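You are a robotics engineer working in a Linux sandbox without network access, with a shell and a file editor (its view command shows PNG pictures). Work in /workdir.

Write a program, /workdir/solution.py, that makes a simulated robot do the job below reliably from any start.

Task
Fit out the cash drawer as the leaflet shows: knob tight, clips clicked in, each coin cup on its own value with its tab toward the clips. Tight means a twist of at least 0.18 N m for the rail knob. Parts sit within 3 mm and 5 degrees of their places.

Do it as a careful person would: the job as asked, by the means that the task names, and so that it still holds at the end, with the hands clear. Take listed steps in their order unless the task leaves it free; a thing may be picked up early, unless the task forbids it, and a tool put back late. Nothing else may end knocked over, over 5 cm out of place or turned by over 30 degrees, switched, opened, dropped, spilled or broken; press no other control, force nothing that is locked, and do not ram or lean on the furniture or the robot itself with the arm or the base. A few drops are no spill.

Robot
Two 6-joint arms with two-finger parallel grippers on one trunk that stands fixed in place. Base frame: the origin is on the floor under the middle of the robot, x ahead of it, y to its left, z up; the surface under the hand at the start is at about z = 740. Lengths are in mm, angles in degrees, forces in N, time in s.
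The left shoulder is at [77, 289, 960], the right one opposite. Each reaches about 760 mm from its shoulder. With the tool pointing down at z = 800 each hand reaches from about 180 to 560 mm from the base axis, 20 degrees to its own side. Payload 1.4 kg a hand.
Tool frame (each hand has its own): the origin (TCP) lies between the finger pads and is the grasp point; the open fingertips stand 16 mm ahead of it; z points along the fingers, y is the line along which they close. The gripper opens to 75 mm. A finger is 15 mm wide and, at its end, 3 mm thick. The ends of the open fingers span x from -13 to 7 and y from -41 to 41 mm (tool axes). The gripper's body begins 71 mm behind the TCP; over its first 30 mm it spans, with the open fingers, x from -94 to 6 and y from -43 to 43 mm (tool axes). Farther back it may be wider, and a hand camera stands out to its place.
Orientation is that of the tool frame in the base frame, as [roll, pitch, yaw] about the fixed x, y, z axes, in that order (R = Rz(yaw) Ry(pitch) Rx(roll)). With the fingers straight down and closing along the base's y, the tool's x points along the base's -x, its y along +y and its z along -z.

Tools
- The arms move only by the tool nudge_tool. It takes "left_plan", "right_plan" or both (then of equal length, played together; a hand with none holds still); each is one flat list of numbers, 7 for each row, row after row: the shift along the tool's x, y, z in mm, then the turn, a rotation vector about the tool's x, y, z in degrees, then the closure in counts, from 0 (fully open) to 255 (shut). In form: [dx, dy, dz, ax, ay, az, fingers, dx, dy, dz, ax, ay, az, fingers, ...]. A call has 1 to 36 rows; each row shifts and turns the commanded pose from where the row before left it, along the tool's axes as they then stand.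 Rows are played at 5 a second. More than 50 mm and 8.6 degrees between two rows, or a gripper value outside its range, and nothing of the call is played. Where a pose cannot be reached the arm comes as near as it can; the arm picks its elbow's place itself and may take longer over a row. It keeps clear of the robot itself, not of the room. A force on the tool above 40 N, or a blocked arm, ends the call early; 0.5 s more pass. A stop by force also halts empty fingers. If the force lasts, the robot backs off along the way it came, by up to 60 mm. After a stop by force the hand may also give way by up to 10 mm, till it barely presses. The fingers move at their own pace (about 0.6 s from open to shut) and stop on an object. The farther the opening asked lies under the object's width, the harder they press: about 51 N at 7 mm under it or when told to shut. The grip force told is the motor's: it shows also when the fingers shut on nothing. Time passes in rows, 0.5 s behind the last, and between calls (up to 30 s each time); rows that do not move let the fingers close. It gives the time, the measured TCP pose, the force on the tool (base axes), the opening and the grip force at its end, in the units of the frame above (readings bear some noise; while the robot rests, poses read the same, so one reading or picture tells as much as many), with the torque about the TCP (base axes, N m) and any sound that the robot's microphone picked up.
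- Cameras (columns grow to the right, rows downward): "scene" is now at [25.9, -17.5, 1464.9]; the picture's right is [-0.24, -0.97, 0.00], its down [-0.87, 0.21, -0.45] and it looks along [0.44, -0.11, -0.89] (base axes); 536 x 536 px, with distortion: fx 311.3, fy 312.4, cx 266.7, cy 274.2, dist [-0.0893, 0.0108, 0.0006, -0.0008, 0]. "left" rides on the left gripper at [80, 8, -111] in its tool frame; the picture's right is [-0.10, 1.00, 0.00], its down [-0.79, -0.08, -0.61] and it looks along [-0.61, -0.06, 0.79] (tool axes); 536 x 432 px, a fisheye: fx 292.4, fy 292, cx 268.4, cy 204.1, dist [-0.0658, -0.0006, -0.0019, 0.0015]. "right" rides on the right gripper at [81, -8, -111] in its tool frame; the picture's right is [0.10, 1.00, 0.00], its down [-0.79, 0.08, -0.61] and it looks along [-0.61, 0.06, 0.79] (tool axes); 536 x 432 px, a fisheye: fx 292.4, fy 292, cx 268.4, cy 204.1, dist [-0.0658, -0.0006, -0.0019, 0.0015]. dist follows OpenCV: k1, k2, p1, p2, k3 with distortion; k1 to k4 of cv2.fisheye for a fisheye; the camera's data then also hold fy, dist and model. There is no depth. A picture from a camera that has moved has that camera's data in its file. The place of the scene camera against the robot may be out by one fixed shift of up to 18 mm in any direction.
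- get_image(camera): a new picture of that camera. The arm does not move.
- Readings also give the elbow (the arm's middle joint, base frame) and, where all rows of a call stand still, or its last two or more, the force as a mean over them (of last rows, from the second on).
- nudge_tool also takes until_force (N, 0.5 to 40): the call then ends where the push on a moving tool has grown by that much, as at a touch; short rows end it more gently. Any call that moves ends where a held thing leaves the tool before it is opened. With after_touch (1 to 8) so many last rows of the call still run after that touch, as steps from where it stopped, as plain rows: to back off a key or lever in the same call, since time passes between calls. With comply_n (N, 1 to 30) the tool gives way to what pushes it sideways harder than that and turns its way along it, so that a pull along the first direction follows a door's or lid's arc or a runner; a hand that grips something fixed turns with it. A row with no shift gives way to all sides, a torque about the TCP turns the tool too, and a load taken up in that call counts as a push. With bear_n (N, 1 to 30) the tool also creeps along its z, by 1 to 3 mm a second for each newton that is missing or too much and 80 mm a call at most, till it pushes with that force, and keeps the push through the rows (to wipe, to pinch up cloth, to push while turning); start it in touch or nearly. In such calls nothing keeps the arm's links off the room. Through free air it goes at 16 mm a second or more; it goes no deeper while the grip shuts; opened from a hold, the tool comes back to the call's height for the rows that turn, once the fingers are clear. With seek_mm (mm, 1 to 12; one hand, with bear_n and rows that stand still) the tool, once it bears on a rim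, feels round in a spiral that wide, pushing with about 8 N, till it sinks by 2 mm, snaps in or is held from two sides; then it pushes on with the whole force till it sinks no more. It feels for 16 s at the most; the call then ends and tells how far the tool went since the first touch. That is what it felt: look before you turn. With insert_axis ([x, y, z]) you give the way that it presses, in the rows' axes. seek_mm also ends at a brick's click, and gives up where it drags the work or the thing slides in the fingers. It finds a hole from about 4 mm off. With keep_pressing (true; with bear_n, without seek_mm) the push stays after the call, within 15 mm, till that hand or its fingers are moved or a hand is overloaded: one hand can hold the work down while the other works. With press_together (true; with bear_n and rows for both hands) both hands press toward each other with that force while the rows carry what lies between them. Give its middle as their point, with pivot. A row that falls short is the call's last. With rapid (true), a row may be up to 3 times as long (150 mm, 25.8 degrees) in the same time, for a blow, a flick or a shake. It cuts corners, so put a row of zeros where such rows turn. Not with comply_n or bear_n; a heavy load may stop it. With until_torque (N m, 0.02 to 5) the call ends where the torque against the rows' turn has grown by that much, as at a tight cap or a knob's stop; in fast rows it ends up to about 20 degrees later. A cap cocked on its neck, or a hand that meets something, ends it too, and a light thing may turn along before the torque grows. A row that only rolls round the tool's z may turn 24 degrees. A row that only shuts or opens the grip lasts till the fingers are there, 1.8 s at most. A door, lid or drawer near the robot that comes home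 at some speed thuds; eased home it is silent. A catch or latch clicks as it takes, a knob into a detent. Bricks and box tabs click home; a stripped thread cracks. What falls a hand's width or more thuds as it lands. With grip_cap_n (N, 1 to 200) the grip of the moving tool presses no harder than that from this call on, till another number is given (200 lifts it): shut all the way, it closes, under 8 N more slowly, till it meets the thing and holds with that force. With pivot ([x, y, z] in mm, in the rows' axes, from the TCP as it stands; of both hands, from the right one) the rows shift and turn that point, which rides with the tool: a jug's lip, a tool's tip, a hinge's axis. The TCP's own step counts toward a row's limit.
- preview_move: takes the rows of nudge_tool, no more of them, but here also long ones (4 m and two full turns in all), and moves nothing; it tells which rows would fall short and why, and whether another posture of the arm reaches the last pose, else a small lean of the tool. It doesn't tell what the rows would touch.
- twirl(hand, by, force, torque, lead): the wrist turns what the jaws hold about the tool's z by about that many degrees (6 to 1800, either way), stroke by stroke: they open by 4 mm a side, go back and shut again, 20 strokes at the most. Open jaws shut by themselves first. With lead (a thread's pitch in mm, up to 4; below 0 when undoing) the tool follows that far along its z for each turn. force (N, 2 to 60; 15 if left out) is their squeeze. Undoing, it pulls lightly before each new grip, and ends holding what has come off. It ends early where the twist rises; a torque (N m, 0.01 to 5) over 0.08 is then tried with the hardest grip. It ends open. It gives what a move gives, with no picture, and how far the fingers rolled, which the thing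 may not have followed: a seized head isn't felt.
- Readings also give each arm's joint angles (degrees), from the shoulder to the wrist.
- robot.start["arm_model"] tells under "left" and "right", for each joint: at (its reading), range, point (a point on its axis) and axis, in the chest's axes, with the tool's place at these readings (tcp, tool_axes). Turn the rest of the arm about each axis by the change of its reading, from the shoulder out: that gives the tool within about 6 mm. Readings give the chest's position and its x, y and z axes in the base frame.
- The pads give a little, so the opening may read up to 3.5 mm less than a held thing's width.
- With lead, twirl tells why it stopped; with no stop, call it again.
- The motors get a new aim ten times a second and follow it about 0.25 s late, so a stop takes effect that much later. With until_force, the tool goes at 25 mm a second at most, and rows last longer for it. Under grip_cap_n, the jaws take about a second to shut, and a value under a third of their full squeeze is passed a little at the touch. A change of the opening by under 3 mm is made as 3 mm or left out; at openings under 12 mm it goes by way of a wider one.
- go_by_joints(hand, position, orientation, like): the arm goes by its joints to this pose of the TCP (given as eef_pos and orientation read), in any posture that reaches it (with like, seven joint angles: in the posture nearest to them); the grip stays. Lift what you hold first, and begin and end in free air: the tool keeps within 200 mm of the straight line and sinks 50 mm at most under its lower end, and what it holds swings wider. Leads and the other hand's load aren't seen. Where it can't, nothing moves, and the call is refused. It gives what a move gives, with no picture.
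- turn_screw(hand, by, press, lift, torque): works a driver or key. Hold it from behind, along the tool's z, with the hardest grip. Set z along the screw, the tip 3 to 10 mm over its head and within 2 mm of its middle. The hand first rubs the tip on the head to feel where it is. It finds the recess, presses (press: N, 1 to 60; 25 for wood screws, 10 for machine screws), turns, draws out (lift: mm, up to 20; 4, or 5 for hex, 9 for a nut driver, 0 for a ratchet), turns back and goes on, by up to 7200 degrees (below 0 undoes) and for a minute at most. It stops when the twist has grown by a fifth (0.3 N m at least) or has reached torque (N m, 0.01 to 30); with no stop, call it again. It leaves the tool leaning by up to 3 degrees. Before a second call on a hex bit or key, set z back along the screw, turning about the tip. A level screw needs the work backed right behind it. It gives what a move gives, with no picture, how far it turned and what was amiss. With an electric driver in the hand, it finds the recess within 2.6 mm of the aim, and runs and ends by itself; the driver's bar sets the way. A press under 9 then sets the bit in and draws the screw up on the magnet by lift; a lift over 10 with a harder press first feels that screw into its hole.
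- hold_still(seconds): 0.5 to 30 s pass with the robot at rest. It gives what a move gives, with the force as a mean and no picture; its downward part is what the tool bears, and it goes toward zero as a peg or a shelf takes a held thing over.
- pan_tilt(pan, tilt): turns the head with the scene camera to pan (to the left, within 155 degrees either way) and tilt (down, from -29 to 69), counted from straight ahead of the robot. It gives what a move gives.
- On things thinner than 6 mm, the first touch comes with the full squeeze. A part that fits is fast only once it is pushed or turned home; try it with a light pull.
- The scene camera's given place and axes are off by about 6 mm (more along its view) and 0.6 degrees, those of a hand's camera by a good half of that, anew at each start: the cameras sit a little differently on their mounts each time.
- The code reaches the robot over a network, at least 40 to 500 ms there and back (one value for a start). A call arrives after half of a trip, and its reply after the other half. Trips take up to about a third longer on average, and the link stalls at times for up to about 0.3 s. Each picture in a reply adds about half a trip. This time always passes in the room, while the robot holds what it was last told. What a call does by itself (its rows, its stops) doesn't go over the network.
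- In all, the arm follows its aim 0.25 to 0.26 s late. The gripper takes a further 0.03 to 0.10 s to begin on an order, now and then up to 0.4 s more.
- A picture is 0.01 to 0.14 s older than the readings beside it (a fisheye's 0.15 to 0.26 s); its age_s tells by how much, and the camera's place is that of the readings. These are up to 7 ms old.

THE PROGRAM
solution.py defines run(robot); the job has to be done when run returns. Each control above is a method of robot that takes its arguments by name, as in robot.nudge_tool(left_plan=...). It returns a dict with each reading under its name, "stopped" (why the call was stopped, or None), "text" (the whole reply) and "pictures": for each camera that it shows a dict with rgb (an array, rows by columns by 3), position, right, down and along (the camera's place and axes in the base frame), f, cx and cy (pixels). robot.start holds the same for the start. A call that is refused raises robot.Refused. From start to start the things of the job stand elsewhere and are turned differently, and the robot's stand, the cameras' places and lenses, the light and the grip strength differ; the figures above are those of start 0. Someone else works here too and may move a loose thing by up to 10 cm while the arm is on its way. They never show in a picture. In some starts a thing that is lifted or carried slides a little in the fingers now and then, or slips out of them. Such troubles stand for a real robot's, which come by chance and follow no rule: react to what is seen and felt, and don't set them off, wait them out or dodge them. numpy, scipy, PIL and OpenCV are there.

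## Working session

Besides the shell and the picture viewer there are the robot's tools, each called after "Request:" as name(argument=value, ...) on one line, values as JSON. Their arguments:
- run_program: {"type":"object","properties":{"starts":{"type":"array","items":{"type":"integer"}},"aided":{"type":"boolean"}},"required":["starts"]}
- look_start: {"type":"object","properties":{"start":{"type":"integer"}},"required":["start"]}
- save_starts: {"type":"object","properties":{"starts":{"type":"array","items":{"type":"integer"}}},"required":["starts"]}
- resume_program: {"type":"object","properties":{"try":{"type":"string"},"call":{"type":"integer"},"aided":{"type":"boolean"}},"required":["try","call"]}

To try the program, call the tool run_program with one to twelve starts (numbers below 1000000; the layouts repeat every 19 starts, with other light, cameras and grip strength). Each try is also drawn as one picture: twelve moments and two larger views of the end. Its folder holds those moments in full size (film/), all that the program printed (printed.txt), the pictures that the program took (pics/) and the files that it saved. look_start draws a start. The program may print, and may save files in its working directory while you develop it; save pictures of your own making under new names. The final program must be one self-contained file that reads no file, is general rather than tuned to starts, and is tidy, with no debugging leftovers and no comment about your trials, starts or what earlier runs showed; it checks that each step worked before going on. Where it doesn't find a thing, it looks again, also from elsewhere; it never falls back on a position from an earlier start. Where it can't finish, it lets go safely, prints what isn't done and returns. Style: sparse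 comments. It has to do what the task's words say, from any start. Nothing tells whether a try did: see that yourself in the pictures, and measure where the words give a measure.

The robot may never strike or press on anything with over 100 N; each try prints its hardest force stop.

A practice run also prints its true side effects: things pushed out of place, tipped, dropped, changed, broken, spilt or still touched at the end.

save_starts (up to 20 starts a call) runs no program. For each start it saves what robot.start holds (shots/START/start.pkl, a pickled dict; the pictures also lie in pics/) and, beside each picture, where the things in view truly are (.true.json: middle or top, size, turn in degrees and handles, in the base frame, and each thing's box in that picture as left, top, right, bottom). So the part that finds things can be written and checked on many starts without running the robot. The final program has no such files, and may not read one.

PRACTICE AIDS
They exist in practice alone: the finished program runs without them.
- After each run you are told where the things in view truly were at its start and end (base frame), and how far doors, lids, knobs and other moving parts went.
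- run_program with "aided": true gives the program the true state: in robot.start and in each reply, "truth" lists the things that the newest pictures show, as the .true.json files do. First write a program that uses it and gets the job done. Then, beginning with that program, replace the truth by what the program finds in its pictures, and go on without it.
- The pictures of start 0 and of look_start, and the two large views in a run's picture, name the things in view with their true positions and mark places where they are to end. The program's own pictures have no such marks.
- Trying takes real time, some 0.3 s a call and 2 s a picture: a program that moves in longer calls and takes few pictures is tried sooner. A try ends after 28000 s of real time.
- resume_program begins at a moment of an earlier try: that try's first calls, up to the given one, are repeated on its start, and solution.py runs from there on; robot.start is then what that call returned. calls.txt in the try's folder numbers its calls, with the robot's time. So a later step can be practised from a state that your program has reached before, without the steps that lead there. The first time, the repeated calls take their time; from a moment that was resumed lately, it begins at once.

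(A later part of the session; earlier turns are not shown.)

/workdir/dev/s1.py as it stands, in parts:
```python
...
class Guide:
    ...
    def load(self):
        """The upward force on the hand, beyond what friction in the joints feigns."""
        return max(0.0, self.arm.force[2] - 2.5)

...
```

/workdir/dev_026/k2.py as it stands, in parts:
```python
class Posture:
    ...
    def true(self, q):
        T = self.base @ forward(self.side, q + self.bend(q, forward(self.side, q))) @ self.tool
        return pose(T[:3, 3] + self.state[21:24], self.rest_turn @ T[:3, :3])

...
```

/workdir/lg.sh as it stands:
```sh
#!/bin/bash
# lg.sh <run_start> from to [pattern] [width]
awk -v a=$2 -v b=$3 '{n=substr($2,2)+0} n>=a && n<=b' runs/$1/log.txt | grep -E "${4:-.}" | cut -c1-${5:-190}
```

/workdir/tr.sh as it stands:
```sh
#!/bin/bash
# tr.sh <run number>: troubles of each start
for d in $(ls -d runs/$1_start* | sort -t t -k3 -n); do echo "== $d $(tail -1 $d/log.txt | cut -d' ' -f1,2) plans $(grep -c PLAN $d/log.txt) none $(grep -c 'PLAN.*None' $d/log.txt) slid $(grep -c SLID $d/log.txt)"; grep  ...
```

Request:
run_program(starts=[24,26,27,31,30,32,34,36,37,35,29,20], aided=true)

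```text
start 24: the program ran to its end; ended at 329 s after 134 calls; force stops 0; side effects: none; picture: runs/029_start24/film.png
truly, at the start (base frame, mm): note divider middle [390.0, 225.0, 774.0], turned -90.0 degrees; note divider middle [390.0, 265.0, 774.0], turned -90.0 degrees; note divider middle [390.0, 305.0, 774.0], turned -90.0 degrees; clip rail middle [475.0, 410.0, 767.0], turned 0.0 degrees; coin cup middle [515.0, -330.0, 780.0], turned -90.0 degrees; coin cup middle [422.0, -232.0, 780.0], turned 75.0 degrees; coin cup middle [658.0, -368.0, 776.0], turned 4.0 degrees; coin cup middle [563.0, -420.0, 780.0], turned -84.0 degrees; coin cup middle [435.0, -330.0, 780.0], turned -90.0 degrees; coin cup middle [461.0, -435.0, 777.0], turned -115.0 degrees; coin cup middle [361.0, -410.0, 780.0], turned 79.0 degrees; coin cup middle [558.0, -219.0, 780.0], turned -92.0 degrees; rail knob middle [407.0, 350.0, 767.0], turned -29.0 degrees; note clip middle [653.0, 110.0, 758.0], turned 6.0 degrees; note clip middle [574.0, 310.0, 787.0], turned -90.0 degrees; note clip middle [575.0, 266.0, 787.0], turned -90.0 degrees
truly, at the end (base frame, mm): note divider middle [515.0, -65.0, 778.0], turned -90.0 degrees; note divider middle [515.0, 10.0, 778.0], turned -90.0 degrees; note divider middle [515.0, 85.0, 778.0], turned -90.0 degrees; clip rail middle [606.0, 14.0, 812.0], turned -89.0 degrees; coin cup middle [515.0, -330.0, 780.0], turned -90.0 degrees; coin cup middle [422.0, -232.0, 780.0], turned 75.0 degrees; coin cup middle [658.0, -368.0, 776.0], turned 4.0 degrees; coin cup middle [563.0, -420.0, 780.0], turned -84.0 degrees; coin cup middle [435.0, -330.0, 780.0], turned -90.0 degrees; coin cup middle [461.0, -435.0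, 777.0], turned -115.0 degrees; coin cup middle [361.0, -410.0, 780.0], turned 79.0 degrees; coin cup middle [558.0, -219.0, 780.0], turned -92.0 degrees; note clip middle [653.0, 110.0, 758.0], turned 6.0 degrees; note clip middle [575.0, 266.0, 787.0], turned -90.0 degrees; note clip middle [575.0, 222.0, 787.0], turned -90.0 degrees; cash drawer insert middle [473.0, 10.0, 786.0], turned -90.0 degrees
  r = _umath_linalg.det(a, signature=signature)
fit_rail: SVD did not converge
park: out of reach
park: out of reach
Not done: rail, knob, clip, clip, clip, clip, white cup, grey cup, red cup, blue cup, orange cup, green cup, yellow cup, purple cup

start 26: the program ran to its end; ended at 475 s after 259 calls; force stops 0; side effects: none; picture: runs/029_start26/film.png
truly, at the start (base frame, mm): note divider middle [390.0, 175.0, 774.0], turned -90.0 degrees; note divider middle [390.0, 215.0, 774.0], turned -90.0 degrees; note divider middle [390.0, 255.0, 774.0], turned -90.0 degrees; clip rail middle [475.0, 360.0, 767.0], turned 0.0 degrees; coin cup middle [515.0, -380.0, 780.0], turned -90.0 degrees; coin cup middle [440.0, -303.0, 780.0], turned -4.0 degrees; coin cup middle [436.0, -486.0, 776.0], turned 50.0 degrees; coin cup middle [355.0, -275.0, 780.0], turned -90.0 degrees; coin cup middle [394.0, -382.0, 780.0], turned -161.0 degrees; coin cup middle [591.0, -307.0, 780.0], turned -73.0 degrees; coin cup middle [613.0, -404.0, 780.0], turned -3.0 degrees; coin cup middle [515.0, -275.0, 780.0], turned -90.0 degrees; rail knob middle [385.0, 305.0, 767.0], turned -90.0 degrees; note clip middle [575.0, 304.0, 787.0], turned -90.0 degrees; note clip middle [574.0, 260.0, 787.0], turned -90.0 degrees; note clip middle [575.0, 216.0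, 787.0], turned -90.0 degrees
truly, at the end (base frame, mm): note divider middle [515.0, -115.0, 778.0], turned -90.0 degrees; note divider middle [515.0, -40.0, 778.0], turned -90.0 degrees; note divider middle [515.0, 35.0, 778.0], turned -90.0 degrees; clip rail middle [398.0, -7.0, 789.0], turned -91.0 degrees; coin cup middle [515.0, -380.0, 780.0], turned -90.0 degrees; coin cup middle [440.0, -303.0, 780.0], turned -4.0 degrees; coin cup middle [436.0, -487.0, 776.0], turned 51.0 degrees; coin cup middle [355.0, -275.0, 780.0], turned -90.0 degrees; coin cup middle [394.0, -382.0, 780.0], turned -161.0 degrees; coin cup middle [591.0, -307.0, 780.0], turned -73.0 degrees; coin cup middle [613.0, -404.0, 780.0], turned -3.0 degrees; coin cup middle [515.0, -275.0, 780.0], turned -90.0 degrees; rail knob middle [385.0, 305.0, 767.0], turned -90.0 degrees; note clip middle [575.0, 304.0, 787.0], turned -90.0 degrees; note clip middle [575.0, 260.0, 787.0], turned -90.0 degrees; note clip middle [575.0, 216.0, 787.0], turned -90.0 degrees
Not done: rail, knob, clip, clip, clip, clip, white cup, grey cup, red cup, blue cup, orange cup, green cup, yellow cup, purple cup

start 27: the program ran to its end; ended at 1040 s after 618 calls; force stops 0; side effects: none; picture: runs/029_start27/film.png
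truly, at the start (base frame, mm): note divider middle [340.0, 125.0, 774.0], turned -90.0 degrees; note divider middle [340.0, 165.0, 774.0], turned -90.0 degrees; note divider middle [340.0, 205.0, 774.0], turned -90.0 degrees; clip rail middle [425.0, 310.0, 767.0], turned 0.0 degrees; coin cup middle [435.0, -532.0, 777.0], turned 22.0 degrees; coin cup middle [385.0, -325.0, 780.0], turned -90.0 degrees; coin cup middle [545.0, -430.0, 780.0], turned -90.0 degrees; coin cup middle [306.0, -304.0, 780.0], turned -52.0 degrees; coin cup middle [385.0, -430.0, 780.0], turned -90.0 degrees; coin cup middle [475.0, -327.0, 780.0], turned -135.0 degrees; coin cup middle [300.0, -483.0, 780.0], turned 126.0 degrees; coin cup middle [604.0, -506.0, 777.0], turned -7.0 degrees; rail knob middle [434.0, 218.0, 767.0], turned 82.0 degrees; note clip middle [525.0, 254.0, 787.0], turned -90.0 degrees; note clip middle [524.0, 210.0, 787.0], turned -90.0 degrees; note clip middle [459.0, 115.0, 764.0], turned -50.0 degrees
truly, at the end (base frame, mm): note divider middle [466.0, -165.0, 778.0], turned -90.0 degrees; note divider middle [466.0, -15.0, 778.0], turned -90.0 degrees; note divider middle [466.0, -91.0, 778.0], turned -90.0 degrees; clip rail middle [541.0, -90.0, 803.0], turned -90.0 degrees; coin cup middle [374.0, 22.0, 784.0], turned -90.0 degrees; coin cup middle [374.0, -52.0, 784.0], turned -91.0 degrees; coin cup middle [374.0, -128.0, 784.0], turned -90.0 degrees; coin cup middle [374.0, -202.0, 784.0], turned -90.0 degrees; coin cup middle [321.0, 24.0, 784.0], turned -90.0 degrees; coin cup middle [321.0, -53.0, 784.0], turned -90.0 degrees; coin cup middle [321.0, -127.0, 784.0], turned -90.0 degrees; coin cup middle [321.0, -202.0, 784.0], turned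 -90.0 degrees; rail knob middle [540.0, -90.0, 821.0], turned 28.0 degrees; note clip middle [505.0, 22.0, 794.0], turned -90.0 degrees; note clip middle [505.0, -53.0, 794.0], turned -90.0 degrees; note clip middle [505.0, -128.0, 794.0], turned -89.0 degrees
The drawer is fitted out.

start 31: the program ran to its end; ended at 794 s after 480 calls; force stops 0; side effects: none; picture: runs/029_start31/film.png
truly, at the start (base frame, mm): note divider middle [290.0, 275.0, 774.0], turned -90.0 degrees; note divider middle [290.0, 315.0, 774.0], turned -90.0 degrees; note divider middle [290.0, 355.0, 774.0], turned -90.0 degrees; clip rail middle [375.0, 460.0, 767.0], turned 0.0 degrees; coin cup middle [526.0, -371.0, 780.0], turned -32.0 degrees; coin cup middle [289.0, -164.0, 780.0], turned -44.0 degrees; coin cup middle [514.0, -274.0, 780.0], turned 58.0 degrees; coin cup middle [255.0, -270.0, 780.0], turned 24.0 degrees; coin cup middle [399.0, -324.0, 780.0], turned 51.0 degrees; coin cup middle [503.0, -142.0, 780.0], turned 24.0 degrees; coin cup middle [260.0, -385.0, 777.0], turned 30.0 degrees; coin cup middle [415.0, -175.0, 780.0], turned -90.0 degrees; rail knob middle [593.0, 205.0, 753.0], turned -42.0 degrees; note clip middle [475.0, 404.0, 787.0], turned -90.0 degrees; note clip middle [474.0, 360.0, 787.0], turned -90.0 degrees; note clip middle [475.0, 316.0, 787.0], turned -90.0 degrees
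truly, at the end (base frame, mm): note divider middle [415.0, -15.0, 778.0], turned -90.0 degrees; note divider middle [415.0, 60.0, 778.0], turned -90.0 degrees; note divider middle [415.0, 135.0, 778.0], turned -90.0 degrees; clip rail middle [489.0, 60.0, 803.0], turned -90.0 degrees; coin cup middle [324.0, 174.0, 784.0], turned -90.0 degrees; coin cup middle [324.0, 98.0, 784.0], turned -90.0 degrees; coin cup middle [324.0, 23.0, 784.0], turned -90.0 degrees; coin cup middle [323.0, -54.0, 784.0], turned -90.0 degrees; coin cup middle [271.0, 174.0, 784.0], turned -90.0 degrees; coin cup middle [271.0, 98.0, 784.0], turned -90.0 degrees; coin cup middle [271.0, 23.0, 784.0], turned -90.0 degrees; coin cup middle [271.0, -54.0, 784.0], turned -90.0 degrees; rail knob middle [489.0, 60.0, 821.0], turned -10.0 degrees; note clip middle [454.0, 173.0, 794.0], turned -90.0 degrees; note clip middle [453.0, 98.0, 794.0], turned -90.0 degrees; note clip middle [453.0, 23.0, 794.0], turned -90.0 degrees
The drawer is fitted out.

start 30: the program ran to its end; ended at 782 s after 464 calls; force stops 0; side effects: none; picture: runs/029_start30/film.png
truly, at the start (base frame, mm): note divider middle [340.0, 225.0, 774.0], turned -90.0 degrees; note divider middle [340.0, 265.0, 774.0], turned -90.0 degrees; note divider middle [340.0, 305.0, 774.0], turned -90.0 degrees; clip rail middle [425.0, 410.0, 767.0], turned 0.0 degrees; coin cup middle [465.0, -330.0, 780.0], turned -90.0 degrees; coin cup middle [550.0, -398.0, 780.0], turned -134.0 degrees; coin cup middle [461.0, -435.0, 777.0], turned -82.0 degrees; coin cup middle [305.0, -225.0, 780.0], turned -90.0 degrees; coin cup middle [385.0, -330.0, 780.0], turned -90.0 degrees; coin cup middle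 [558.0, -217.0, 780.0], turned 158.0 degrees; coin cup middle [309.0, -371.0, 780.0], turned 108.0 degrees; coin cup middle [415.0, -222.0, 780.0], turned 66.0 degrees; rail knob middle [445.0, 338.0, 767.0], turned 87.0 degrees; note clip middle [525.0, 354.0, 787.0], turned -90.0 degrees; note clip middle [524.0, 310.0, 787.0], turned -90.0 degrees; note clip middle [525.0, 266.0, 787.0], turned -90.0 degrees
truly, at the end (base frame, mm): note divider middle [465.0, -65.0, 778.0], turned -90.0 degrees; note divider middle [466.0, 10.0, 778.0], turned -90.0 degrees; note divider middle [466.0, 84.0, 778.0], turned -90.0 degrees; clip rail middle [540.0, 9.0, 803.0], turned -90.0 degrees; coin cup middle [374.0, 124.0, 784.0], turned -90.0 degrees; coin cup middle [374.0, 47.0, 784.0], turned -90.0 degrees; coin cup middle [374.0, -27.0, 784.0], turned -90.0 degrees; coin cup middle [374.0, -103.0, 784.0], turned -90.0 degrees; coin cup middle [321.0, 124.0, 784.0], turned -90.0 degrees; coin cup middle [321.0, 47.0, 784.0], turned -90.0 degrees; coin cup middle [321.0, -28.0, 784.0], turned -90.0 degrees; coin cup middle [321.0, -103.0, 784.0], turned -90.0 degrees; rail knob middle [539.0, 9.0, 821.0], turned 12.0 degrees; note clip middle [504.0, 122.0, 794.0], turned -90.0 degrees; note clip middle [504.0, 47.0, 794.0], turned -90.0 degrees; note clip middle [504.0, -28.0, 794.0], turned -90.0 degrees
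The drawer is fitted out.

start 32: the program ran to its end; ended at 779 s after 428 calls; force stops 1, the hardest at 40 N; side effects: none; picture: runs/029_start32/film.png
truly, at the start (base frame, mm): note divider middle [290.0, 125.0, 774.0], turned -90.0 degrees; note divider middle [290.0, 165.0, 774.0], turned -90.0 degrees; note divider middle [290.0, 205.0, 774.0], turned -90.0 degrees; clip rail middle [375.0, 310.0, 767.0], turned 0.0 degrees; coin cup middle [526.0, -510.0, 780.0], turned 173.0 degrees; coin cup middle [335.0, -325.0, 780.0], turned -90.0 degrees; coin cup middle [424.0, -536.0, 776.0], turned 129.0 degrees; coin cup middle [298.0, -520.0, 780.0], turned 34.0 degrees; coin cup middle [352.0, -430.0, 780.0], turned -150.0 degrees; coin cup middle [536.0, -343.0, 780.0], turned 169.0 degrees; coin cup middle [257.0, -325.0, 780.0], turned 128.0 degrees; coin cup middle [449.0, -389.0, 780.0], turned -104.0 degrees; rail knob middle [384.0, 237.0, 767.0], turned -161.0 degrees; note clip middle [475.0, 254.0, 787.0], turned -90.0 degrees; note clip middle [474.0, 210.0, 787.0], turned -90.0 degrees; note clip middle [475.0, 166.0, 787.0], turned -90.0 degrees
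truly, at the end (base frame, mm): note divider middle [415.0, -165.0, 778.0], turned -90.0 degrees; note divider middle [415.0, -90.0, 778.0], turned 90.0 degrees; note divider middle [416.0, -16.0, 778.0], turned -90.0 degrees; clip rail middle [490.0, -91.0, 803.0], turned -90.0 degrees; coin cup middle [324.0, 24.0, 784.0], turned -90.0 degrees; coin cup middle [324.0, -54.0, 784.0], turned -90.0 degrees; coin cup middle [324.0, -127.0, 784.0], turned -90.0 degrees; coin cup middle [324.0, -205.0, 784.0], turned -90.0 degrees; coin cup middle [271.0, 24.0, 784.0], turned -90.0 degrees; coin cup middle [271.0, -53.0, 784.0], turned -90.0 degrees; coin cup middle [271.0, -129.0, 784.0], turned -90.0 degrees; coin cup middle [271.0, -204.0, 784.0], turned -90.0 degrees; rail knob middle [490.0, -91.0, 821.0], turned 123.0 degrees; note clip middle [454.0, 21.0, 794.0], turned -90.0 degrees; note clip middle [454.0, -54.0, 794.0], turned -90.0 degrees; note clip middle [454.0, -129.0, 794.0], turned -90.0 degrees
The drawer is fitted out.

start 34: the program ran to its end; ended at 1006 s after 703 calls; force stops 4, the hardest at 40 N; side effects: none; picture: runs/029_start34/film.png
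truly, at the start (base frame, mm): note divider middle [340.0, 225.0, 774.0], turned -90.0 degrees; note divider middle [340.0, 265.0, 774.0], turned -90.0 degrees; note divider middle [340.0, 305.0, 774.0], turned -90.0 degrees; clip rail middle [425.0, 410.0, 767.0], turned 0.0 degrees; coin cup middle [289.0, -322.0, 780.0], turned 82.0 degrees; coin cup middle [399.0, -199.0, 780.0], turned 90.0 degrees; coin cup middle [551.0, -406.0, 780.0], turned 128.0 degrees; coin cup middle [305.0, -225.0, 780.0], turned -90.0 degrees; coin cup middle [541.0, -299.0, 780.0], turned 67.0 degrees; coin cup middle [344.0, -418.0, 780.0], turned -81.0 degrees; coin cup middle [430.0, -433.0, 777.0], turned -80.0 degrees; coin cup middle [545.0, -201.0, 780.0], turned -24.0 degrees; rail knob middle [395.0, 362.0, 767.0], turned -14.0 degrees; note clip middle [525.0, 354.0, 787.0], turned -90.0 degrees; note clip middle [521.0, 315.0, 764.0], turned 94.0 degrees; note clip middle [525.0, 266.0, 787.0], turned -90.0 degrees
truly, at the end (base frame, mm): note divider middle [467.0, -65.0, 778.0], turned -90.0 degrees; note divider middle [467.0, 10.0, 778.0], turned -90.0 degrees; note divider middle [467.0, 86.0, 778.0], turned -90.0 degrees; clip rail middle [541.0, 11.0, 803.0], turned 90.0 degrees; coin cup middle [290.0, -322.0, 780.0], turned 82.0 degrees; coin cup middle [400.0, -199.0, 780.0], turned 90.0 degrees; coin cup middle [552.0, -406.0, 780.0], turned 127.0 degrees; coin cup middle [319.0, -197.0, 780.0], turned -90.0 degrees; coin cup middle [542.0, -299.0, 780.0], turned 67.0 degrees; coin cup middle [345.0, -418.0, 780.0], turned -81.0 degrees; coin cup middle [431.0, -437.0, 776.0], turned -85.0 degrees; coin cup middle [546.0, -201.0, 780.0], turned -24.0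 degrees; rail knob middle [541.0, 11.0, 821.0], turned -81.0 degrees; note clip middle [506.0, 123.0, 794.0], turned -90.0 degrees; note clip middle [506.0, -102.0, 794.0], turned -90.0 degrees; note clip middle [506.0, 48.0, 794.0], turned -90.0 degrees
Not done: clip, clip, clip, clip, white cup, grey cup, red cup, blue cup, orange cup, green cup, yellow cup, purple cup

start 36: the program ran to its end; ended at 736 s after 459 calls; force stops 0; side effects: none; picture: runs/029_start36/film.png
truly, at the start (base frame, mm): note divider middle [240.0, 175.0, 774.0], turned -90.0 degrees; note divider middle [240.0, 215.0, 774.0], turned -90.0 degrees; note divider middle [240.0, 255.0, 774.0], turned -90.0 degrees; clip rail middle [325.0, 360.0, 767.0], turned 0.0 degrees; coin cup middle [365.0, -380.0, 780.0], turned -90.0 degrees; coin cup middle [285.0, -275.0, 780.0], turned -90.0 degrees; coin cup middle [472.0, -401.0, 780.0], turned 54.0 degrees; coin cup middle [273.0, -485.0, 777.0], turned -144.0 degrees; coin cup middle [285.0, -380.0, 780.0], turned -90.0 degrees; coin cup middle [477.0, -274.0, 780.0], turned -148.0 degrees; coin cup middle [205.0, -380.0, 780.0], turned -90.0 degrees; coin cup middle [365.0, -275.0, 780.0], turned -90.0 degrees; rail knob middle [294.0, 309.0, 767.0], turned 135.0 degrees; note clip middle [425.0, 304.0, 787.0], turned -90.0 degrees; note clip middle [424.0, 260.0, 787.0], turned -90.0 degrees; note clip middle [425.0, 216.0, 787.0], turned -90.0 degrees
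truly, at the end (base frame, mm): note divider middle [365.0, -115.0, 778.0], turned -90.0 degrees; note divider middle [366.0, -40.0, 778.0], turned -90.0 degrees; note divider middle [366.0, 34.0, 778.0], turned -90.0 degrees; clip rail middle [439.0, -40.0, 803.0], turned -90.0 degrees; coin cup middle [274.0, 74.0, 784.0], turned -91.0 degrees; coin cup middle [273.0, -3.0, 784.0], turned -91.0 degrees; coin cup middle [274.0, -78.0, 784.0], turned -90.0 degrees; coin cup middle [274.0, -155.0, 784.0], turned -90.0 degrees; coin cup middle [221.0, 74.0, 784.0], turned -90.0 degrees; coin cup middle [222.0, -2.0, 784.0], turned -90.0 degrees; coin cup middle [221.0, -78.0, 784.0], turned -90.0 degrees; coin cup middle [221.0, -153.0, 784.0], turned -90.0 degrees; rail knob middle [439.0, -41.0, 821.0], turned -44.0 degrees; note clip middle [403.0, 72.0, 794.0], turned -90.0 degrees; note clip middle [403.0, -3.0, 794.0], turned -90.0 degrees; note clip middle [403.0, -78.0, 794.0], turned -90.0 degrees
The drawer is fitted out.

start 37: the program ran to its end; ended at 727 s after 444 calls; force stops 0; side effects: none; picture: runs/029_start37/film.png
truly, at the start (base frame, mm): note divider middle [290.0, 175.0, 774.0], turned -90.0 degrees; note divider middle [290.0, 215.0, 774.0], turned -90.0 degrees; note divider middle [290.0, 255.0, 774.0], turned -90.0 degrees; clip rail middle [375.0, 360.0, 767.0], turned 0.0 degrees; coin cup middle [508.0, -483.0, 777.0], turned -50.0 degrees; coin cup middle [332.0, -285.0, 780.0], turned 6.0 degrees; coin cup middle [427.0, -370.0, 780.0], turned 136.0 degrees; coin cup middle [255.0, -275.0, 780.0], turned -90.0 degrees; coin cup middle [332.0, -483.0, 777.0], turned -123.0 degrees; coin cup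 middle [536.0, -285.0, 780.0], turned -104.0 degrees; coin cup middle [255.0, -380.0, 780.0], turned -90.0 degrees; coin cup middle [456.0, -247.0, 780.0], turned 177.0 degrees; rail knob middle [311.0, 310.0, 767.0], turned 169.0 degrees; note clip middle [475.0, 304.0, 787.0], turned -90.0 degrees; note clip middle [474.0, 260.0, 787.0], turned -90.0 degrees; note clip middle [475.0, 216.0, 787.0], turned -90.0 degrees
truly, at the end (base frame, mm): note divider middle [415.0, -115.0, 778.0], turned 90.0 degrees; note divider middle [415.0, -41.0, 778.0], turned -90.0 degrees; note divider middle [415.0, 34.0, 778.0], turned -90.0 degrees; clip rail middle [489.0, -40.0, 803.0], turned -90.0 degrees; coin cup middle [324.0, 74.0, 784.0], turned -90.0 degrees; coin cup middle [324.0, -3.0, 784.0], turned -91.0 degrees; coin cup middle [323.0, -78.0, 784.0], turned -91.0 degrees; coin cup middle [323.0, -154.0, 784.0], turned -91.0 degrees; coin cup middle [271.0, 74.0, 784.0], turned -90.0 degrees; coin cup middle [271.0, -3.0, 784.0], turned -90.0 degrees; coin cup middle [271.0, -79.0, 784.0], turned -90.0 degrees; coin cup middle [271.0, -154.0, 784.0], turned -90.0 degrees; rail knob middle [489.0, -41.0, 821.0], turned 155.0 degrees; note clip middle [453.0, 72.0, 794.0], turned -90.0 degrees; note clip middle [453.0, -3.0, 794.0], turned -90.0 degrees; note clip middle [453.0, -78.0, 794.0], turned -90.0 degrees
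The drawer is fitted out.

start 35: the program ran to its end; ended at 696 s after 464 calls; force stops 0; side effects: none; picture: runs/029_start35/film.png
truly, at the start (base frame, mm): note divider middle [240.0, 175.0, 774.0], turned -90.0 degrees; note divider middle [240.0, 215.0, 774.0], turned -90.0 degrees; note divider middle [240.0, 255.0, 774.0], turned -90.0 degrees; clip rail middle [325.0, 360.0, 767.0], turned 0.0 degrees; coin cup middle [365.0, -380.0, 780.0], turned -90.0 degrees; coin cup middle [300.0, -243.0, 780.0], turned 156.0 degrees; coin cup middle [476.0, -401.0, 780.0], turned -36.0 degrees; coin cup middle [205.0, -275.0, 780.0], turned -90.0 degrees; coin cup middle [235.0, -368.0, 780.0], turned 63.0 degrees; coin cup middle [507.0, -251.0, 776.0], turned 49.0 degrees; coin cup middle [279.0, -489.0, 774.0], turned -4.0 degrees; coin cup middle [408.0, -258.0, 780.0], turned -7.0 degrees; rail knob middle [334.0, 254.0, 767.0], turned -46.0 degrees; note clip middle [425.0, 304.0, 787.0], turned -90.0 degrees; note clip middle [424.0, 260.0, 787.0], turned -90.0 degrees; note clip middle [425.0, 216.0, 787.0], turned -90.0 degrees
truly, at the end (base frame, mm): note divider middle [365.0, -114.0, 778.0], turned -90.0 degrees; note divider middle [365.0, -40.0, 778.0], turned -90.0 degrees; note divider middle [365.0, 35.0, 778.0], turned -90.0 degrees; clip rail middle [440.0, -40.0, 803.0], turned -90.0 degrees; coin cup middle [273.0, 74.0, 784.0], turned -90.0 degrees; coin cup middle [274.0, -2.0, 784.0], turned -90.0 degrees; coin cup middle [274.0, -77.0, 784.0], turned -90.0 degrees; coin cup middle [274.0, -154.0, 784.0], turned -91.0 degrees; coin cup middle [221.0, 75.0, 784.0], turned -90.0 degrees; coin cup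 middle [221.0, -2.0, 784.0], turned -89.0 degrees; coin cup middle [221.0, -78.0, 784.0], turned -90.0 degrees; coin cup middle [221.0, -154.0, 784.0], turned -90.0 degrees; rail knob middle [439.0, -40.0, 821.0], turned -102.0 degrees; note clip middle [404.0, 73.0, 794.0], turned -90.0 degrees; note clip middle [404.0, -3.0, 794.0], turned -89.0 degrees; note clip middle [404.0, -77.0, 794.0], turned -90.0 degrees
The drawer is fitted out.

start 29: the program ran to its end; ended at 603 s after 293 calls; force stops 5, the hardest at 40 N; side effects: none; picture: runs/029_start29/film.png
truly, at the start (base frame, mm): note divider middle [340.0, 275.0, 774.0], turned -90.0 degrees; note divider middle [340.0, 315.0, 774.0], turned -90.0 degrees; note divider middle [340.0, 355.0, 774.0], turned -90.0 degrees; clip rail middle [425.0, 460.0, 767.0], turned 0.0 degrees; coin cup middle [461.0, -381.0, 778.0], turned -95.0 degrees; coin cup middle [402.0, -189.0, 780.0], turned 89.0 degrees; coin cup middle [473.0, -274.0, 780.0], turned 111.0 degrees; coin cup middle [305.0, -175.0, 780.0], turned -90.0 degrees; coin cup middle [558.0, -324.0, 780.0], turned 1.0 degrees; coin cup middle [580.0, -155.0, 780.0], turned -52.0 degrees; coin cup middle [298.0, -266.0, 780.0], turned 119.0 degrees; coin cup middle [465.0, -175.0, 780.0], turned -90.0 degrees; rail knob middle [335.0, 405.0, 767.0], turned -90.0 degrees; note clip middle [525.0, 404.0, 787.0], turned -90.0 degrees; note clip middle [564.0, 239.0, 760.0], turned -74.0 degrees; note clip middle [479.0, 294.0, 764.0], turned 135.0 degrees
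truly, at the end (base frame, mm): note divider middle [466.0, -15.0, 778.0], turned -90.0 degrees; note divider middle [466.0, 59.0, 778.0], turned -90.0 degrees; note divider middle [466.0, 134.0, 778.0], turned -90.0 degrees; clip rail middle [540.0, 59.0, 803.0], turned -90.0 degrees; coin cup middle [461.0, -382.0, 777.0], turned -94.0 degrees; coin cup middle [402.0, -189.0, 780.0], turned 89.0 degrees; coin cup middle [473.0, -274.0, 780.0], turned 111.0 degrees; coin cup middle [305.0, -175.0, 780.0], turned -90.0 degrees; coin cup middle [558.0, -324.0, 780.0], turned 1.0 degrees; coin cup middle [580.0, -155.0, 780.0], turned -52.0 degrees; coin cup middle [298.0, -266.0, 780.0], turned 119.0 degrees; coin cup middle [465.0, -175.0, 780.0], turned -90.0 degrees; rail knob middle [540.0, 60.0, 827.0], turned -134.0 degrees; note clip middle [525.0, 404.0, 787.0], turned -90.0 degrees; note clip middle [564.0, 239.0, 760.0], turned -74.0 degrees; note clip middle [479.0, 294.0, 764.0], turned 135.0 degrees
park: stopped in row 1 (left hand): the force on the tool passed its limit at 40 N (the readings are from after the stop); the commanded pose is now the measured one
Not done: knob, clip, clip, clip, clip, white cup, grey cup, red cup, blue cup, orange cup, green cup, yellow cup, purple cup

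start 20: the program ran to its end; ended at 769 s after 420 calls; force stops 0; side effects: none; picture: runs/029_start20/film.png
truly, at the start (base frame, mm): note divider middle [240.0, 75.0, 774.0], turned -90.0 degrees; note divider middle [240.0, 115.0, 774.0], turned -90.0 degrees; note divider middle [240.0, 155.0, 774.0], turned -90.0 degrees; clip rail middle [325.0, 260.0, 767.0], turned 0.0 degrees; coin cup middle [354.0, -466.0, 780.0], turned 178.0 degrees; coin cup middle [389.0, -586.0, 776.0], turned -13.0 degrees; coin cup middle [445.0, -480.0, 780.0], turned -90.0 degrees; coin cup middle [205.0, -375.0, 780.0], turned -90.0 degrees; coin cup middle [207.0, -587.0, 776.0], turned 71.0 degrees; coin cup middle [484.0, -379.0, 780.0], turned -53.0 degrees; coin cup middle [205.0, -480.0, 780.0], turned -90.0 degrees; coin cup middle [365.0, -375.0, 780.0], turned -90.0 degrees; rail knob middle [331.0, 44.0, 767.0], turned -157.0 degrees; note clip middle [425.0, 204.0, 787.0], turned -90.0 degrees; note clip middle [424.0, 160.0, 787.0], turned -90.0 degrees; note clip middle [425.0, 116.0, 787.0], turned -90.0 degrees
truly, at the end (base frame, mm): note divider middle [364.0, -215.0, 778.0], turned -90.0 degrees; note divider middle [364.0, -140.0, 778.0], turned -90.0 degrees; note divider middle [364.0, -65.0, 778.0], turned -90.0 degrees; clip rail middle [439.0, -140.0, 803.0], turned -90.0 degrees; coin cup middle [273.0, -27.0, 784.0], turned -90.0 degrees; coin cup middle [273.0, -103.0, 784.0], turned -91.0 degrees; coin cup middle [273.0, -178.0, 784.0], turned -90.0 degrees; coin cup middle [273.0, -254.0, 784.0], turned -90.0 degrees; coin cup middle [221.0, -26.0, 784.0], turned -90.0 degrees; coin cup middle [221.0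, -103.0, 784.0], turned -90.0 degrees; coin cup middle [221.0, -177.0, 784.0], turned -90.0 degrees; coin cup middle [221.0, -254.0, 784.0], turned -89.0 degrees; rail knob middle [439.0, -140.0, 821.0], turned 153.0 degrees; note clip middle [404.0, -28.0, 794.0], turned -90.0 degrees; note clip middle [403.0, -103.0, 794.0], turned -90.0 degrees; note clip middle [403.0, -178.0, 794.0], turned -90.0 degrees
The drawer is fitted out.
```

```bash
cd /workdir && ls shots/0 shots/0/pics start0 start0/pics; python - <<'E'
import json,glob
for f in glob.glob('/workdir/shots/0/pics/*scene*.true.json'):
    d=json.load(open(f)); 
    for t in (d if isinstance(d,list) else d.get('things',d)): print(str(t)[:230])
E
./tr.sh 029
```

```text
shots/0:
pics
start.pkl

shots/0/pics:
000_left.json
000_left.png
000_left.true.json
000_right.json
000_right.png
000_right.true.json
000_scene.json
000_scene.png
000_scene.true.json

start0:
pics

start0/pics:
000_left.json
000_left.png
000_right.json
000_right.png
000_scene.json
000_scene.png
{'name': 'note divider', 'centre': [290.0, 75.0, 774.0], 'size': [4.0, 128.0, 39.0], 'yaw': -90.0, 'tilt': 0, 'foot_top_z': [754.0, 793.0], 'box': [194, 292, 207, 349]}
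{'name': 'note divider', 'centre': [290.0, 115.0, 774.0], 'size': [4.0, 128.0, 39.0], 'yaw': -90.0, 'tilt': 0, 'foot_top_z': [754.0, 793.0], 'box': [177, 296, 190, 353]}
{'name': 'note divider', 'centre': [290.0, 155.0, 774.0], 'size': [4.0, 128.0, 39.0], 'yaw': -90.0, 'tilt': 0, 'foot_top_z': [754.0, 793.0], 'box': [160, 300, 172, 357]}
{'name': 'clip rail', 'centre': [375.0, 260.0, 767.0], 'size': [300.0, 28.0, 10.0], 'yaw': 0.0, 'tilt': 0, 'foot_top_z': [762.0, 772.0], 'box': [113, 267, 131, 370]}
{'name': 'coin cup', 'centre': [522.0, -579.0, 778.0], 'size': [71.0, 47.0, 52.0], 'yaw': -105.0, 'tilt': 20, 'foot_top_z': [740.0, 817.0], 'box': [397, 184, 425, 205]}
{'name': 'coin cup', 'centre': [334.0, -622.0, 763.0], 'size': [71.0, 47.0, 52.0], 'yaw': -179.0, 'tilt': 90, 'foot_top_z': [740.0, 787.0], 'box': [439, 229, 459, 258]}
{'name': 'coin cup', 'centre': [427.0, -503.0, 780.0], 'size': [71.0, 47.0, 52.0], 'yaw': 66.0, 'tilt': 0, 'foot_top_z': [754.0, 806.0], 'box': [389, 212, 419, 235]}
{'name': 'coin cup', 'centre': [255.0, -375.0, 780.0], 'size': [71.0, 47.0, 52.0], 'yaw': -90.0, 'tilt': 0, 'foot_top_z': [754.0, 806.0], 'box': [370, 274, 405, 304]}
{'name': 'coin cup', 'centre': [331.0, -403.0, 780.0], 'size': [71.0, 47.0, 52.0], 'yaw': -17.0, 'tilt': 0, 'foot_top_z': [754.0, 806.0], 'box': [373, 246, 397, 276]}
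{'name': 'coin cup', 'centre': [524.0, -355.0, 780.0], 'size': [71.0, 47.0, 52.0], 'yaw': -64.0, 'tilt': 0, 'foot_top_z': [754.0, 806.0], 'box': [333, 190, 356, 217]}
{'name': 'coin cup', 'centre': [255.0, -480.0, 780.0], 'size': [71.0, 47.0, 52.0], 'yaw': -90.0, 'tilt': 0, 'foot_top_z': [754.0, 806.0], 'box': [407, 264, 443, 294]}
{'name': 'coin cup', 'centre': [420.0, -404.0, 780.0], 'size': [71.0, 47.0, 52.0], 'yaw': 83.0, 'tilt': 0, 'foot_top_z': [754.0, 806.0], 'box': [356, 221, 388, 245]}
{'name': 'rail knob', 'centre': [285.0, 205.0, 767.0], 'size': [26.0, 26.0, 26.0], 'yaw': -90.0, 'tilt': 0, 'foot_top_z': [754.0, 780.0], 'box': [138, 329, 152, 342]}
{'name': 'note clip', 'centre': [475.0, 204.0, 787.0], 'size': [22.0, 94.0, 64.0], 'yaw': -90.0, 'tilt': 2, 'foot_top_z': [754.0, 821.0], 'box': [132, 255, 148, 284]}
{'name': 'note clip', 'centre': [474.0, 160.0, 787.0], 'size': [22.0, 94.0, 64.0], 'yaw': -90.0, 'tilt': 2, 'foot_top_z': [754.0, 821.0], 'box': [149, 248, 164, 280]}
{'name': 'note clip', 'centre': [475.0, 116.0, 787.0], 'size': [22.0, 94.0, 64.0], 'yaw': -90.0, 'tilt': 2, 'foot_top_z': [754.0, 821.0], 'box': [166, 231, 182, 276]}
== runs/029_start20 763 #419 plans 17 none 0 slid 0
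== runs/029_start24 329 #134 plans 5 none 1 slid 0
    1x TROUBLE fit_rail SVD did not converge CRASH Traceback (most recent call last):  #133
    1x PLAN rail None  #133
    16x TROUBLE rail out of reach  #134 #134 #134 #134
    2x TROUBLE park out of reach   #134 #134
== runs/029_start26 472 #258 plans 14 none 0 slid 0
    3x TROUBLE divider it does not find the rear slot  #46 #60 #74
    1x TROUBLE rail the fingers missed it  #156
    1x TROUBLE rail out of reach  #172
    6x TROUBLE rail no free way  #173 #174 #175 #176
== runs/029_start27 1035 #617 plans 31 none 1 slid 2
    3x TROUBLE divider it does not go in  #69 #168 #193
    7x TROUBLE divider out of reach  #101 #105 #109 #113
    1x PLAN divider None  #135
    1x TROUBLE clip the arm fell short  #338
== runs/029_start29 598 #292 plans 6 none 0 slid 0
    1x SOUND heard: thud  #138
    1x STOP left stopped in row 7 (left hand): the held thing left the tool; the commanded pose is now the measured o  #138
    1x TROUBLE knob it slipped out  #138
    6x TROUBLE the arm fell short  #162 #164 #223 #229
    2x TROUBLE it does not run down its thread  #221 #286
    5x STOP left stopped in row 1 (left hand): the force on the tool passed its limit at 40 N   #224 #226 #227 #291
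    4x TROUBLE stopped in row 1 (left hand): the force on the tool passed its limit at 40 N   #224 #226 #227 #291
    1x TROUBLE park stopped in row 1 (left hand): the force on the tool passed its limit at 40 N   #292
== runs/029_start30 776 #463 plans 17 none 0 slid 0
== runs/029_start31 789 #479 plans 19 none 0 slid 0
== runs/029_start32 774 #427 plans 17 none 0 slid 0
    1x STOP left stopped in row 1 (left hand): the force on the tool passed its limit at 40 N   #227
== runs/029_start34 1000 #700 plans 11 none 1 slid 1
    3x STOP left stopped in row 1 (left hand): the force on the tool passed its limit at 40 N   #294 #627 #686
    1x TROUBLE clip out of reach  #347
    1x PLAN clip None  #347
    1x STOP right stopped in row 1 (right hand): the force on the tool passed its limit at 40 N   #600
== runs/029_start35 691 #463 plans 20 none 0 slid 0
    1x TROUBLE divider it sticks in the slots  #102
    1x TROUBLE white cup it does not go in  #363
== runs/029_start36 731 #458 plans 17 none 0 slid 1
    1x STOP right stopped in row 3 (right hand): the held thing left the tool; the commanded pose is now the measured  #199
    1x TROUBLE stopped in row 3 (right hand): the held thing left the tool; the commanded pose is now the measured on  #199
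== runs/029_start37 720 #443 plans 17 none 0 slid 0
```

View /workdir/runs/029_start36/film.png

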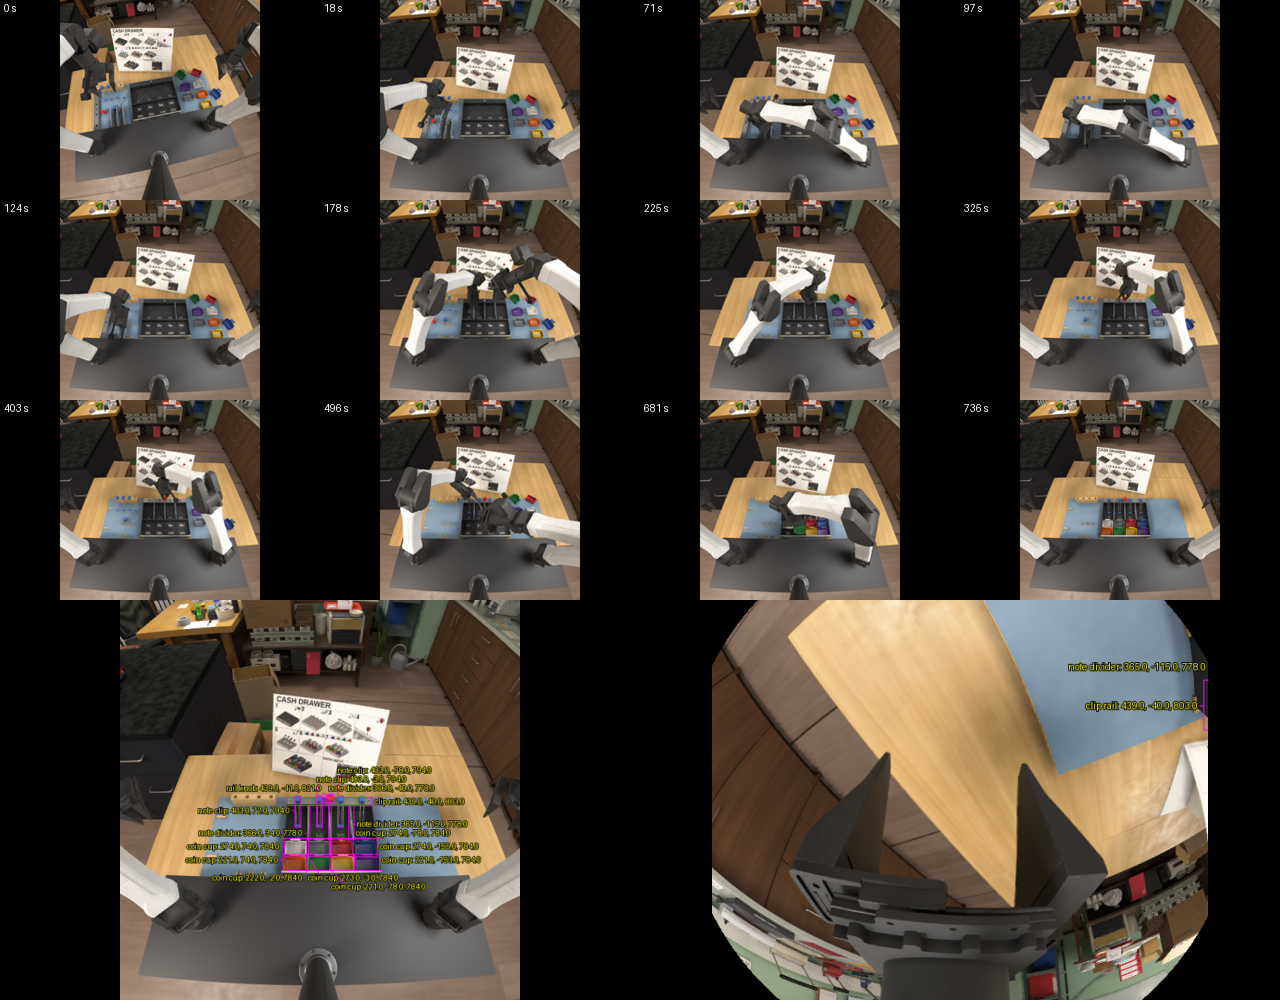

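```bash
cd /workdir && ./lg.sh 029_start24 112 134 "PLAN|go|held|side|SLID|closed|take|TROUBLE|STOP|look" 190 | head -40; grep -A22 CRASH runs/029_start24/log.txt | grep -E "File|Error" | cut -c1-120 | sed 's/.*line/line/' | head -12
```

```text
289 #112 go 31.7 [-6.5  0.   2.5  0. ] is [-5.6  0.1 33.7] F [ 2.1 -1.7  1.3] M [-0.1  0.1  0.3] gap 3.0
291 #113 go 32.0 [ 2.6 -0.1  2.5  0. ] is [ 0.4  0.1 32.3] F [-9.2  4.   0.1] M [ 0.8 -0.6  0.1] gap 3.0
293 #114 go 27.6 [2.6 0.1 2.5 0. ] is [-0.1  0.2 32.1] F [-0.9 -0.7  6.4] M [0.6 2.8 0.4] gap 3.0
294 #115 go 27.6 [ 2.6 -0.4  2.5  0.4] is [-0.4 -1.  31.9] F [ 6.9 -3.9  9.8] M [ 1.1  5.9 -0.2] gap 3.0
296 #116 go 27.6 [ 2.6  0.6  2.5 -0.5] is [-0.3 -0.6 31.8] F [-2.4  1.2  6.5] M [0.1 3.2 0.4] gap 3.0
298 #117 go 27.6 [ 2.6  1.   2.5 -0.9] is [ 0.1  1.1 27.9] F [-8.9  3.6  0.3] M [0.1 0.1 0.8] gap 3.0
298 #118 go 19.0 [ 0.6  1.   0.  -0.9] is [-0.3 -1.4 16.8] F [10. -4. -2.] M [-0.3  0.9 -0.2] gap 3.0
300 #119 go 8.0 [ 0.6  1.   0.  -0.9] is [-0.3 -1.1  9.2] F [ 0.2 -0.3  1.4] M [-0.6  1.1  0.6] gap 3.0
301 #120 go -3.0 [ 0.6  1.   0.  -0.9] is [-0.3 -0.9 -1.7] F [-4.1  1.6  3.2] M [-0.6 -1.6  0.2] gap 3.0
304 #123 look left [38.7 76.5 74.3] fix [-0.1  0.3  0.3 -0.   0.   0.1] sup 0.75 712 True
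304 #123 PLAN rail <left c2.33 tilt53 tip[-15.   0.   5.] y[ 0.  1. -0.] gap44> -> <left c2.53 tilt53 tip[-15.  -0.   5.] y[0. 1. 0.] gap44> goal[114.5   0.   43.3] r[  0.   0. -90.]
313 #126 look left [-26.3 404.2  65.1] fix [-0.5 -0.7  0.2  0.1  0.1 -0.4] sup 0.74 207 True
313 #126 take 0.7361900928569094 0.10730869908578941 2
318 #129 closed 27.6 27.8
323 #131 look left [112.7  30.5  87.5] fix [ 0.7 -0.1  0.2 -0.1 -0.   0. ] sup 0.61 94 True
323 #131 held <0.79 sup0.68 n293 col0.83 bl0.16 sh1.00 [111.8   4.8  73.5] r[ -0.    2.3 -89.4]> change [-1.4 -0.1  0.3] [-0.3  0.4  0.3]
325 #132 go 31.0 [0. 0. 0. 0.] is [ 2.6  2.5 29.1] F [ 1.2 -0.6 -0.8] M [ 1.6 -0.1  0.3] gap 27.6
325 #133 TROUBLE fit_rail SVD did not converge CRASH Traceback (most recent call last):
325 #133 PLAN rail None
329 #134 TROUBLE rail out of reach
329 #134 TROUBLE rail out of reach
329 #134 TROUBLE rail out of reach
329 #134 TROUBLE rail out of reach
329 #134 TROUBLE rail out of reach
329 #134 TROUBLE rail out of reach
329 #134 TROUBLE rail out of reach
329 #134 TROUBLE rail out of reach
329 #134 TROUBLE rail out of reach
329 #134 TROUBLE rail out of reach
329 #134 TROUBLE rail out of reach
329 #134 TROUBLE rail out of reach
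329 #134 TROUBLE rail out of reach
329 #134 TROUBLE rail out of reach
329 #134 TROUBLE rail out of reach
329 #134 TROUBLE rail out of reach
329 #134 TROUBLE park out of reach 
329 #134 TROUBLE park out of reach 
line 2530, in attempt
line 2465, in fit_rail
line 2437, in fit
line 2255, in seat_rail
line 2145, in hover
line 1695, in look
line 588, in foresee
line 18, in rotvec
```

```bash
cd /workdir && ./lg.sh 029_start26 36 47 "PLAN|go|TROUBLE|STOP" 190; ./lg.sh 029_start26 148 180 "PLAN|go|held|side|SLID|closed|take|TROUBLE|STOP|passed|approach" 230 | head -50
```

```text
79 #37 go 50.0 [-6.5  0.   2.5  0. ] is [-8.4 -3.  50.6] F [1.6 1.5 1.7] M [-0.5  0.6 -0.6] gap 3.0
80 #39 go 43.0 [-6.5  0.   2.5  0. ] is [-6.6 -0.5 42.6] F [2.5 0.7 1.8] M [-0.8  1.1 -0.2] gap 3.0
82 #40 go 32.7 [-6.5  0.   2.5  0. ] is [-6.9  1.6 33.4] F [0.5 0.  1.9] M [-0.3  0.8  0. ] gap 3.0
84 #41 go 32.0 [ 3.9 -1.6  2.5  0. ] is [-4.2  0.6 26.7] F [-7.3 -1.5  1.8] M [ 0.5 -1.2 -0.5] gap 3.0
84 #42 go 32.0 [3.9 0.9 2.5 0. ] is [-4.7  1.6 25.1] F [-8.2 -3.2  0.6] M [ 0.2 -0.9 -0.3] gap 3.0
86 #43 go 32.0 [ 3.9 -4.1  2.5  0. ] is [-4.2 -0.5 24.3] F [-3.3  0.9  1.4] M [ 0.3 -1.6 -0.6] gap 3.0
88 #44 go 32.0 [3.9 3.4 2.5 0. ] is [-5.7  3.2 23.8] F [-8.8 -4.1  0.3] M [ 0.7 -0.3  0. ] gap 3.0
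89 #45 go 32.0 [ 3.9 -6.6  2.5  0. ] is [-4.5 -0.4 24.5] F [ 4.   5.  -0.9] M [0.4 1.  0.1] gap 3.0
91 #46 go 32.0 [ 3.9 -1.6  2.5  0. ] is [-5.2  1.1 24.1] F [-5.1 -2.8  0.7] M [0.8 0.3 0.3] gap 3.0
91 #46 TROUBLE divider it does not find the rear slot
91 #46 PLAN divider <right c0.00 tilt35 tip[-22.    0.1  16.3] y[-0.  1.  0.] gap22> -> <right c0.63 tilt38 tip[-22.    0.1  16.3] y[-0.  1.  0.] gap22> goal[ 39.6 -75.    4.3] r[0. 0. 0.]
232 #149 passed <0.75 sup0.72 n185 col0.82 bl0.25 sh0.70 [-173.    56.3  131.5] r[ 14.5  -3.5 -48.2]> change [ 1.8 -1.2  3.2] [ 1.6 -0.8 -0.4]
234 #150 approach 22 [ 0.1 -0.   2.2  0.5 -0.   0.1] [ 6.4  0.7 -0.8]
234 #151 passed <0.72 sup0.76 n176 col0.76 bl0.28 sh0.58 [-173.3   56.4  131.9] r[ 15.   -4.8 -48.3]> change [-0.3 -0.1  0.4] [ 1. -1.  0.]
236 #152 approach 11 [-0.2 -0.3 -0.6 -0.2  0.1  0. ] [ 6.4  0.8 -0.6]
236 #153 approach 0 [-0.4  0.5 -1.3 -0.2  0.2 -0.2] [ 0.8 -0.1  2.7]
237 #154 closed 0.0 28.8
240 #156 TROUBLE rail the fingers missed it
240 #156 PLAN rail <left c0.00 tilt43 tip[ 1.1  1.2 -1.2] y[-0.  1. -0.] gap46> -> <right c5.47 tilt38 tip[30.6 -0.1  5.8] y[0.  1.  0.1] gap45> PASS goal[114.5   0.   43.3] r[  0.   0. -90.]
248 #160 passed <0.76 sup0.74 n175 col0.81 bl0.24 sh0.64 [-171.9   57.9  131.1] r[ 15.2  -4.4 -46.6]> change [1.3 0.  0.6] [ 1.  -0.4 -0.1]
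250 #161 approach 22 [0.2 0.2 1.8 0.6 0.2 0. ] [3.4 0.6 0.7]
250 #162 passed <0.74 sup0.77 n206 col0.76 bl0.27 sh0.56 [-172.5   60.1  127.4] r[ 10.1  -0.2 -46. ]> change [-1.9  0.1 -3.9] [-6.1  1.9  0.4]
251 #163 approach 11 [ 0.3  0.  -1.1 -0.   0.5  0.3] [-5.6 -2.1  1.2]
252 #164 approach 0 [ 0.3 -0.5 -0.3  0.  -0.2 -0.1] [-5.9 -2.3  0.4]
254 #165 closed 27.6 28.8
262 #170 held <0.29 sup0.83 n169 col-0.00 bl0.42 sh0.61 [110.5  -2.2  76.1] r[ -0.6   0.1 -89.9]> change [0. 0. 0.] [0. 0. 0.]
264 #171 go 31.0 [0. 0. 0. 0.] is [-0.5 -1.3 28.3] F [ 3.3  0.4 -0.2] M [0.4 0.4 0.4] gap 27.6
264 #172 held <0.71 sup0.82 n169 col0.86 bl0.43 sh0.62 [106.5  -3.6  69.6] r[ -0.1  -0.4 -90.1]> change [ 0.1 -0.   0.2] [ 0.1  0.1 -0.1]
264 #172 TROUBLE rail out of reach
264 #172 PLAN rail <right c0.00 tilt37 tip[29.7 -0.   6. ] y[-0.   1.   0.1] gap46> -> <left c5.99 tilt38 tip[-45.6  -0.1   5.8] y[ 0.  -1.  -0.1] gap45> PASS goal[114.5   0.   43.3] r[  0.   0. -90.]
271 #173 TROUBLE rail no free way
271 #173 PLAN rail <right c0.00 tilt37 tip[29.7 -0.   6. ] y[-0.   1.   0.1] gap46> -> <left c5.99 tilt38 tip[-45.6  -0.1   5.8] y[ 0.  -1.  -0.1] gap45> PASS goal[114.5   0.   43.3] r[  0.   0. -90.]
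273 #174 TROUBLE rail no free way
273 #174 PLAN rail <right c0.00 tilt37 tip[29.7 -0.   6. ] y[-0.   1.   0.1] gap46> -> <left c5.99 tilt38 tip[-45.6  -0.1   5.8] y[ 0.  -1.  -0.1] gap45> PASS goal[114.5   0.   43.3] r[  0.   0. -90.]
276 #175 TROUBLE rail no free way
276 #175 PLAN rail <right c0.00 tilt37 tip[29.7 -0.   6. ] y[-0.   1.   0.1] gap46> -> <left c5.99 tilt38 tip[-45.6  -0.1   5.8] y[ 0.  -1.  -0.1] gap45> PASS goal[114.5   0.   43.3] r[  0.   0. -90.]
278 #176 TROUBLE rail no free way
278 #176 PLAN rail <right c0.00 tilt37 tip[29.7 -0.   6. ] y[-0.   1.   0.1] gap46> -> <left c5.99 tilt38 tip[-45.6  -0.1   5.8] y[ 0.  -1.  -0.1] gap45> PASS goal[114.5   0.   43.3] r[  0.   0. -90.]
280 #177 TROUBLE rail no free way
280 #177 PLAN rail <right c0.00 tilt37 tip[29.7 -0.   6. ] y[-0.   1.   0.1] gap46> -> <left c5.99 tilt38 tip[-45.6  -0.1   5.8] y[ 0.  -1.  -0.1] gap45> PASS goal[114.5   0.   43.3] r[  0.   0. -90.]
281 #178 TROUBLE rail no free way
```

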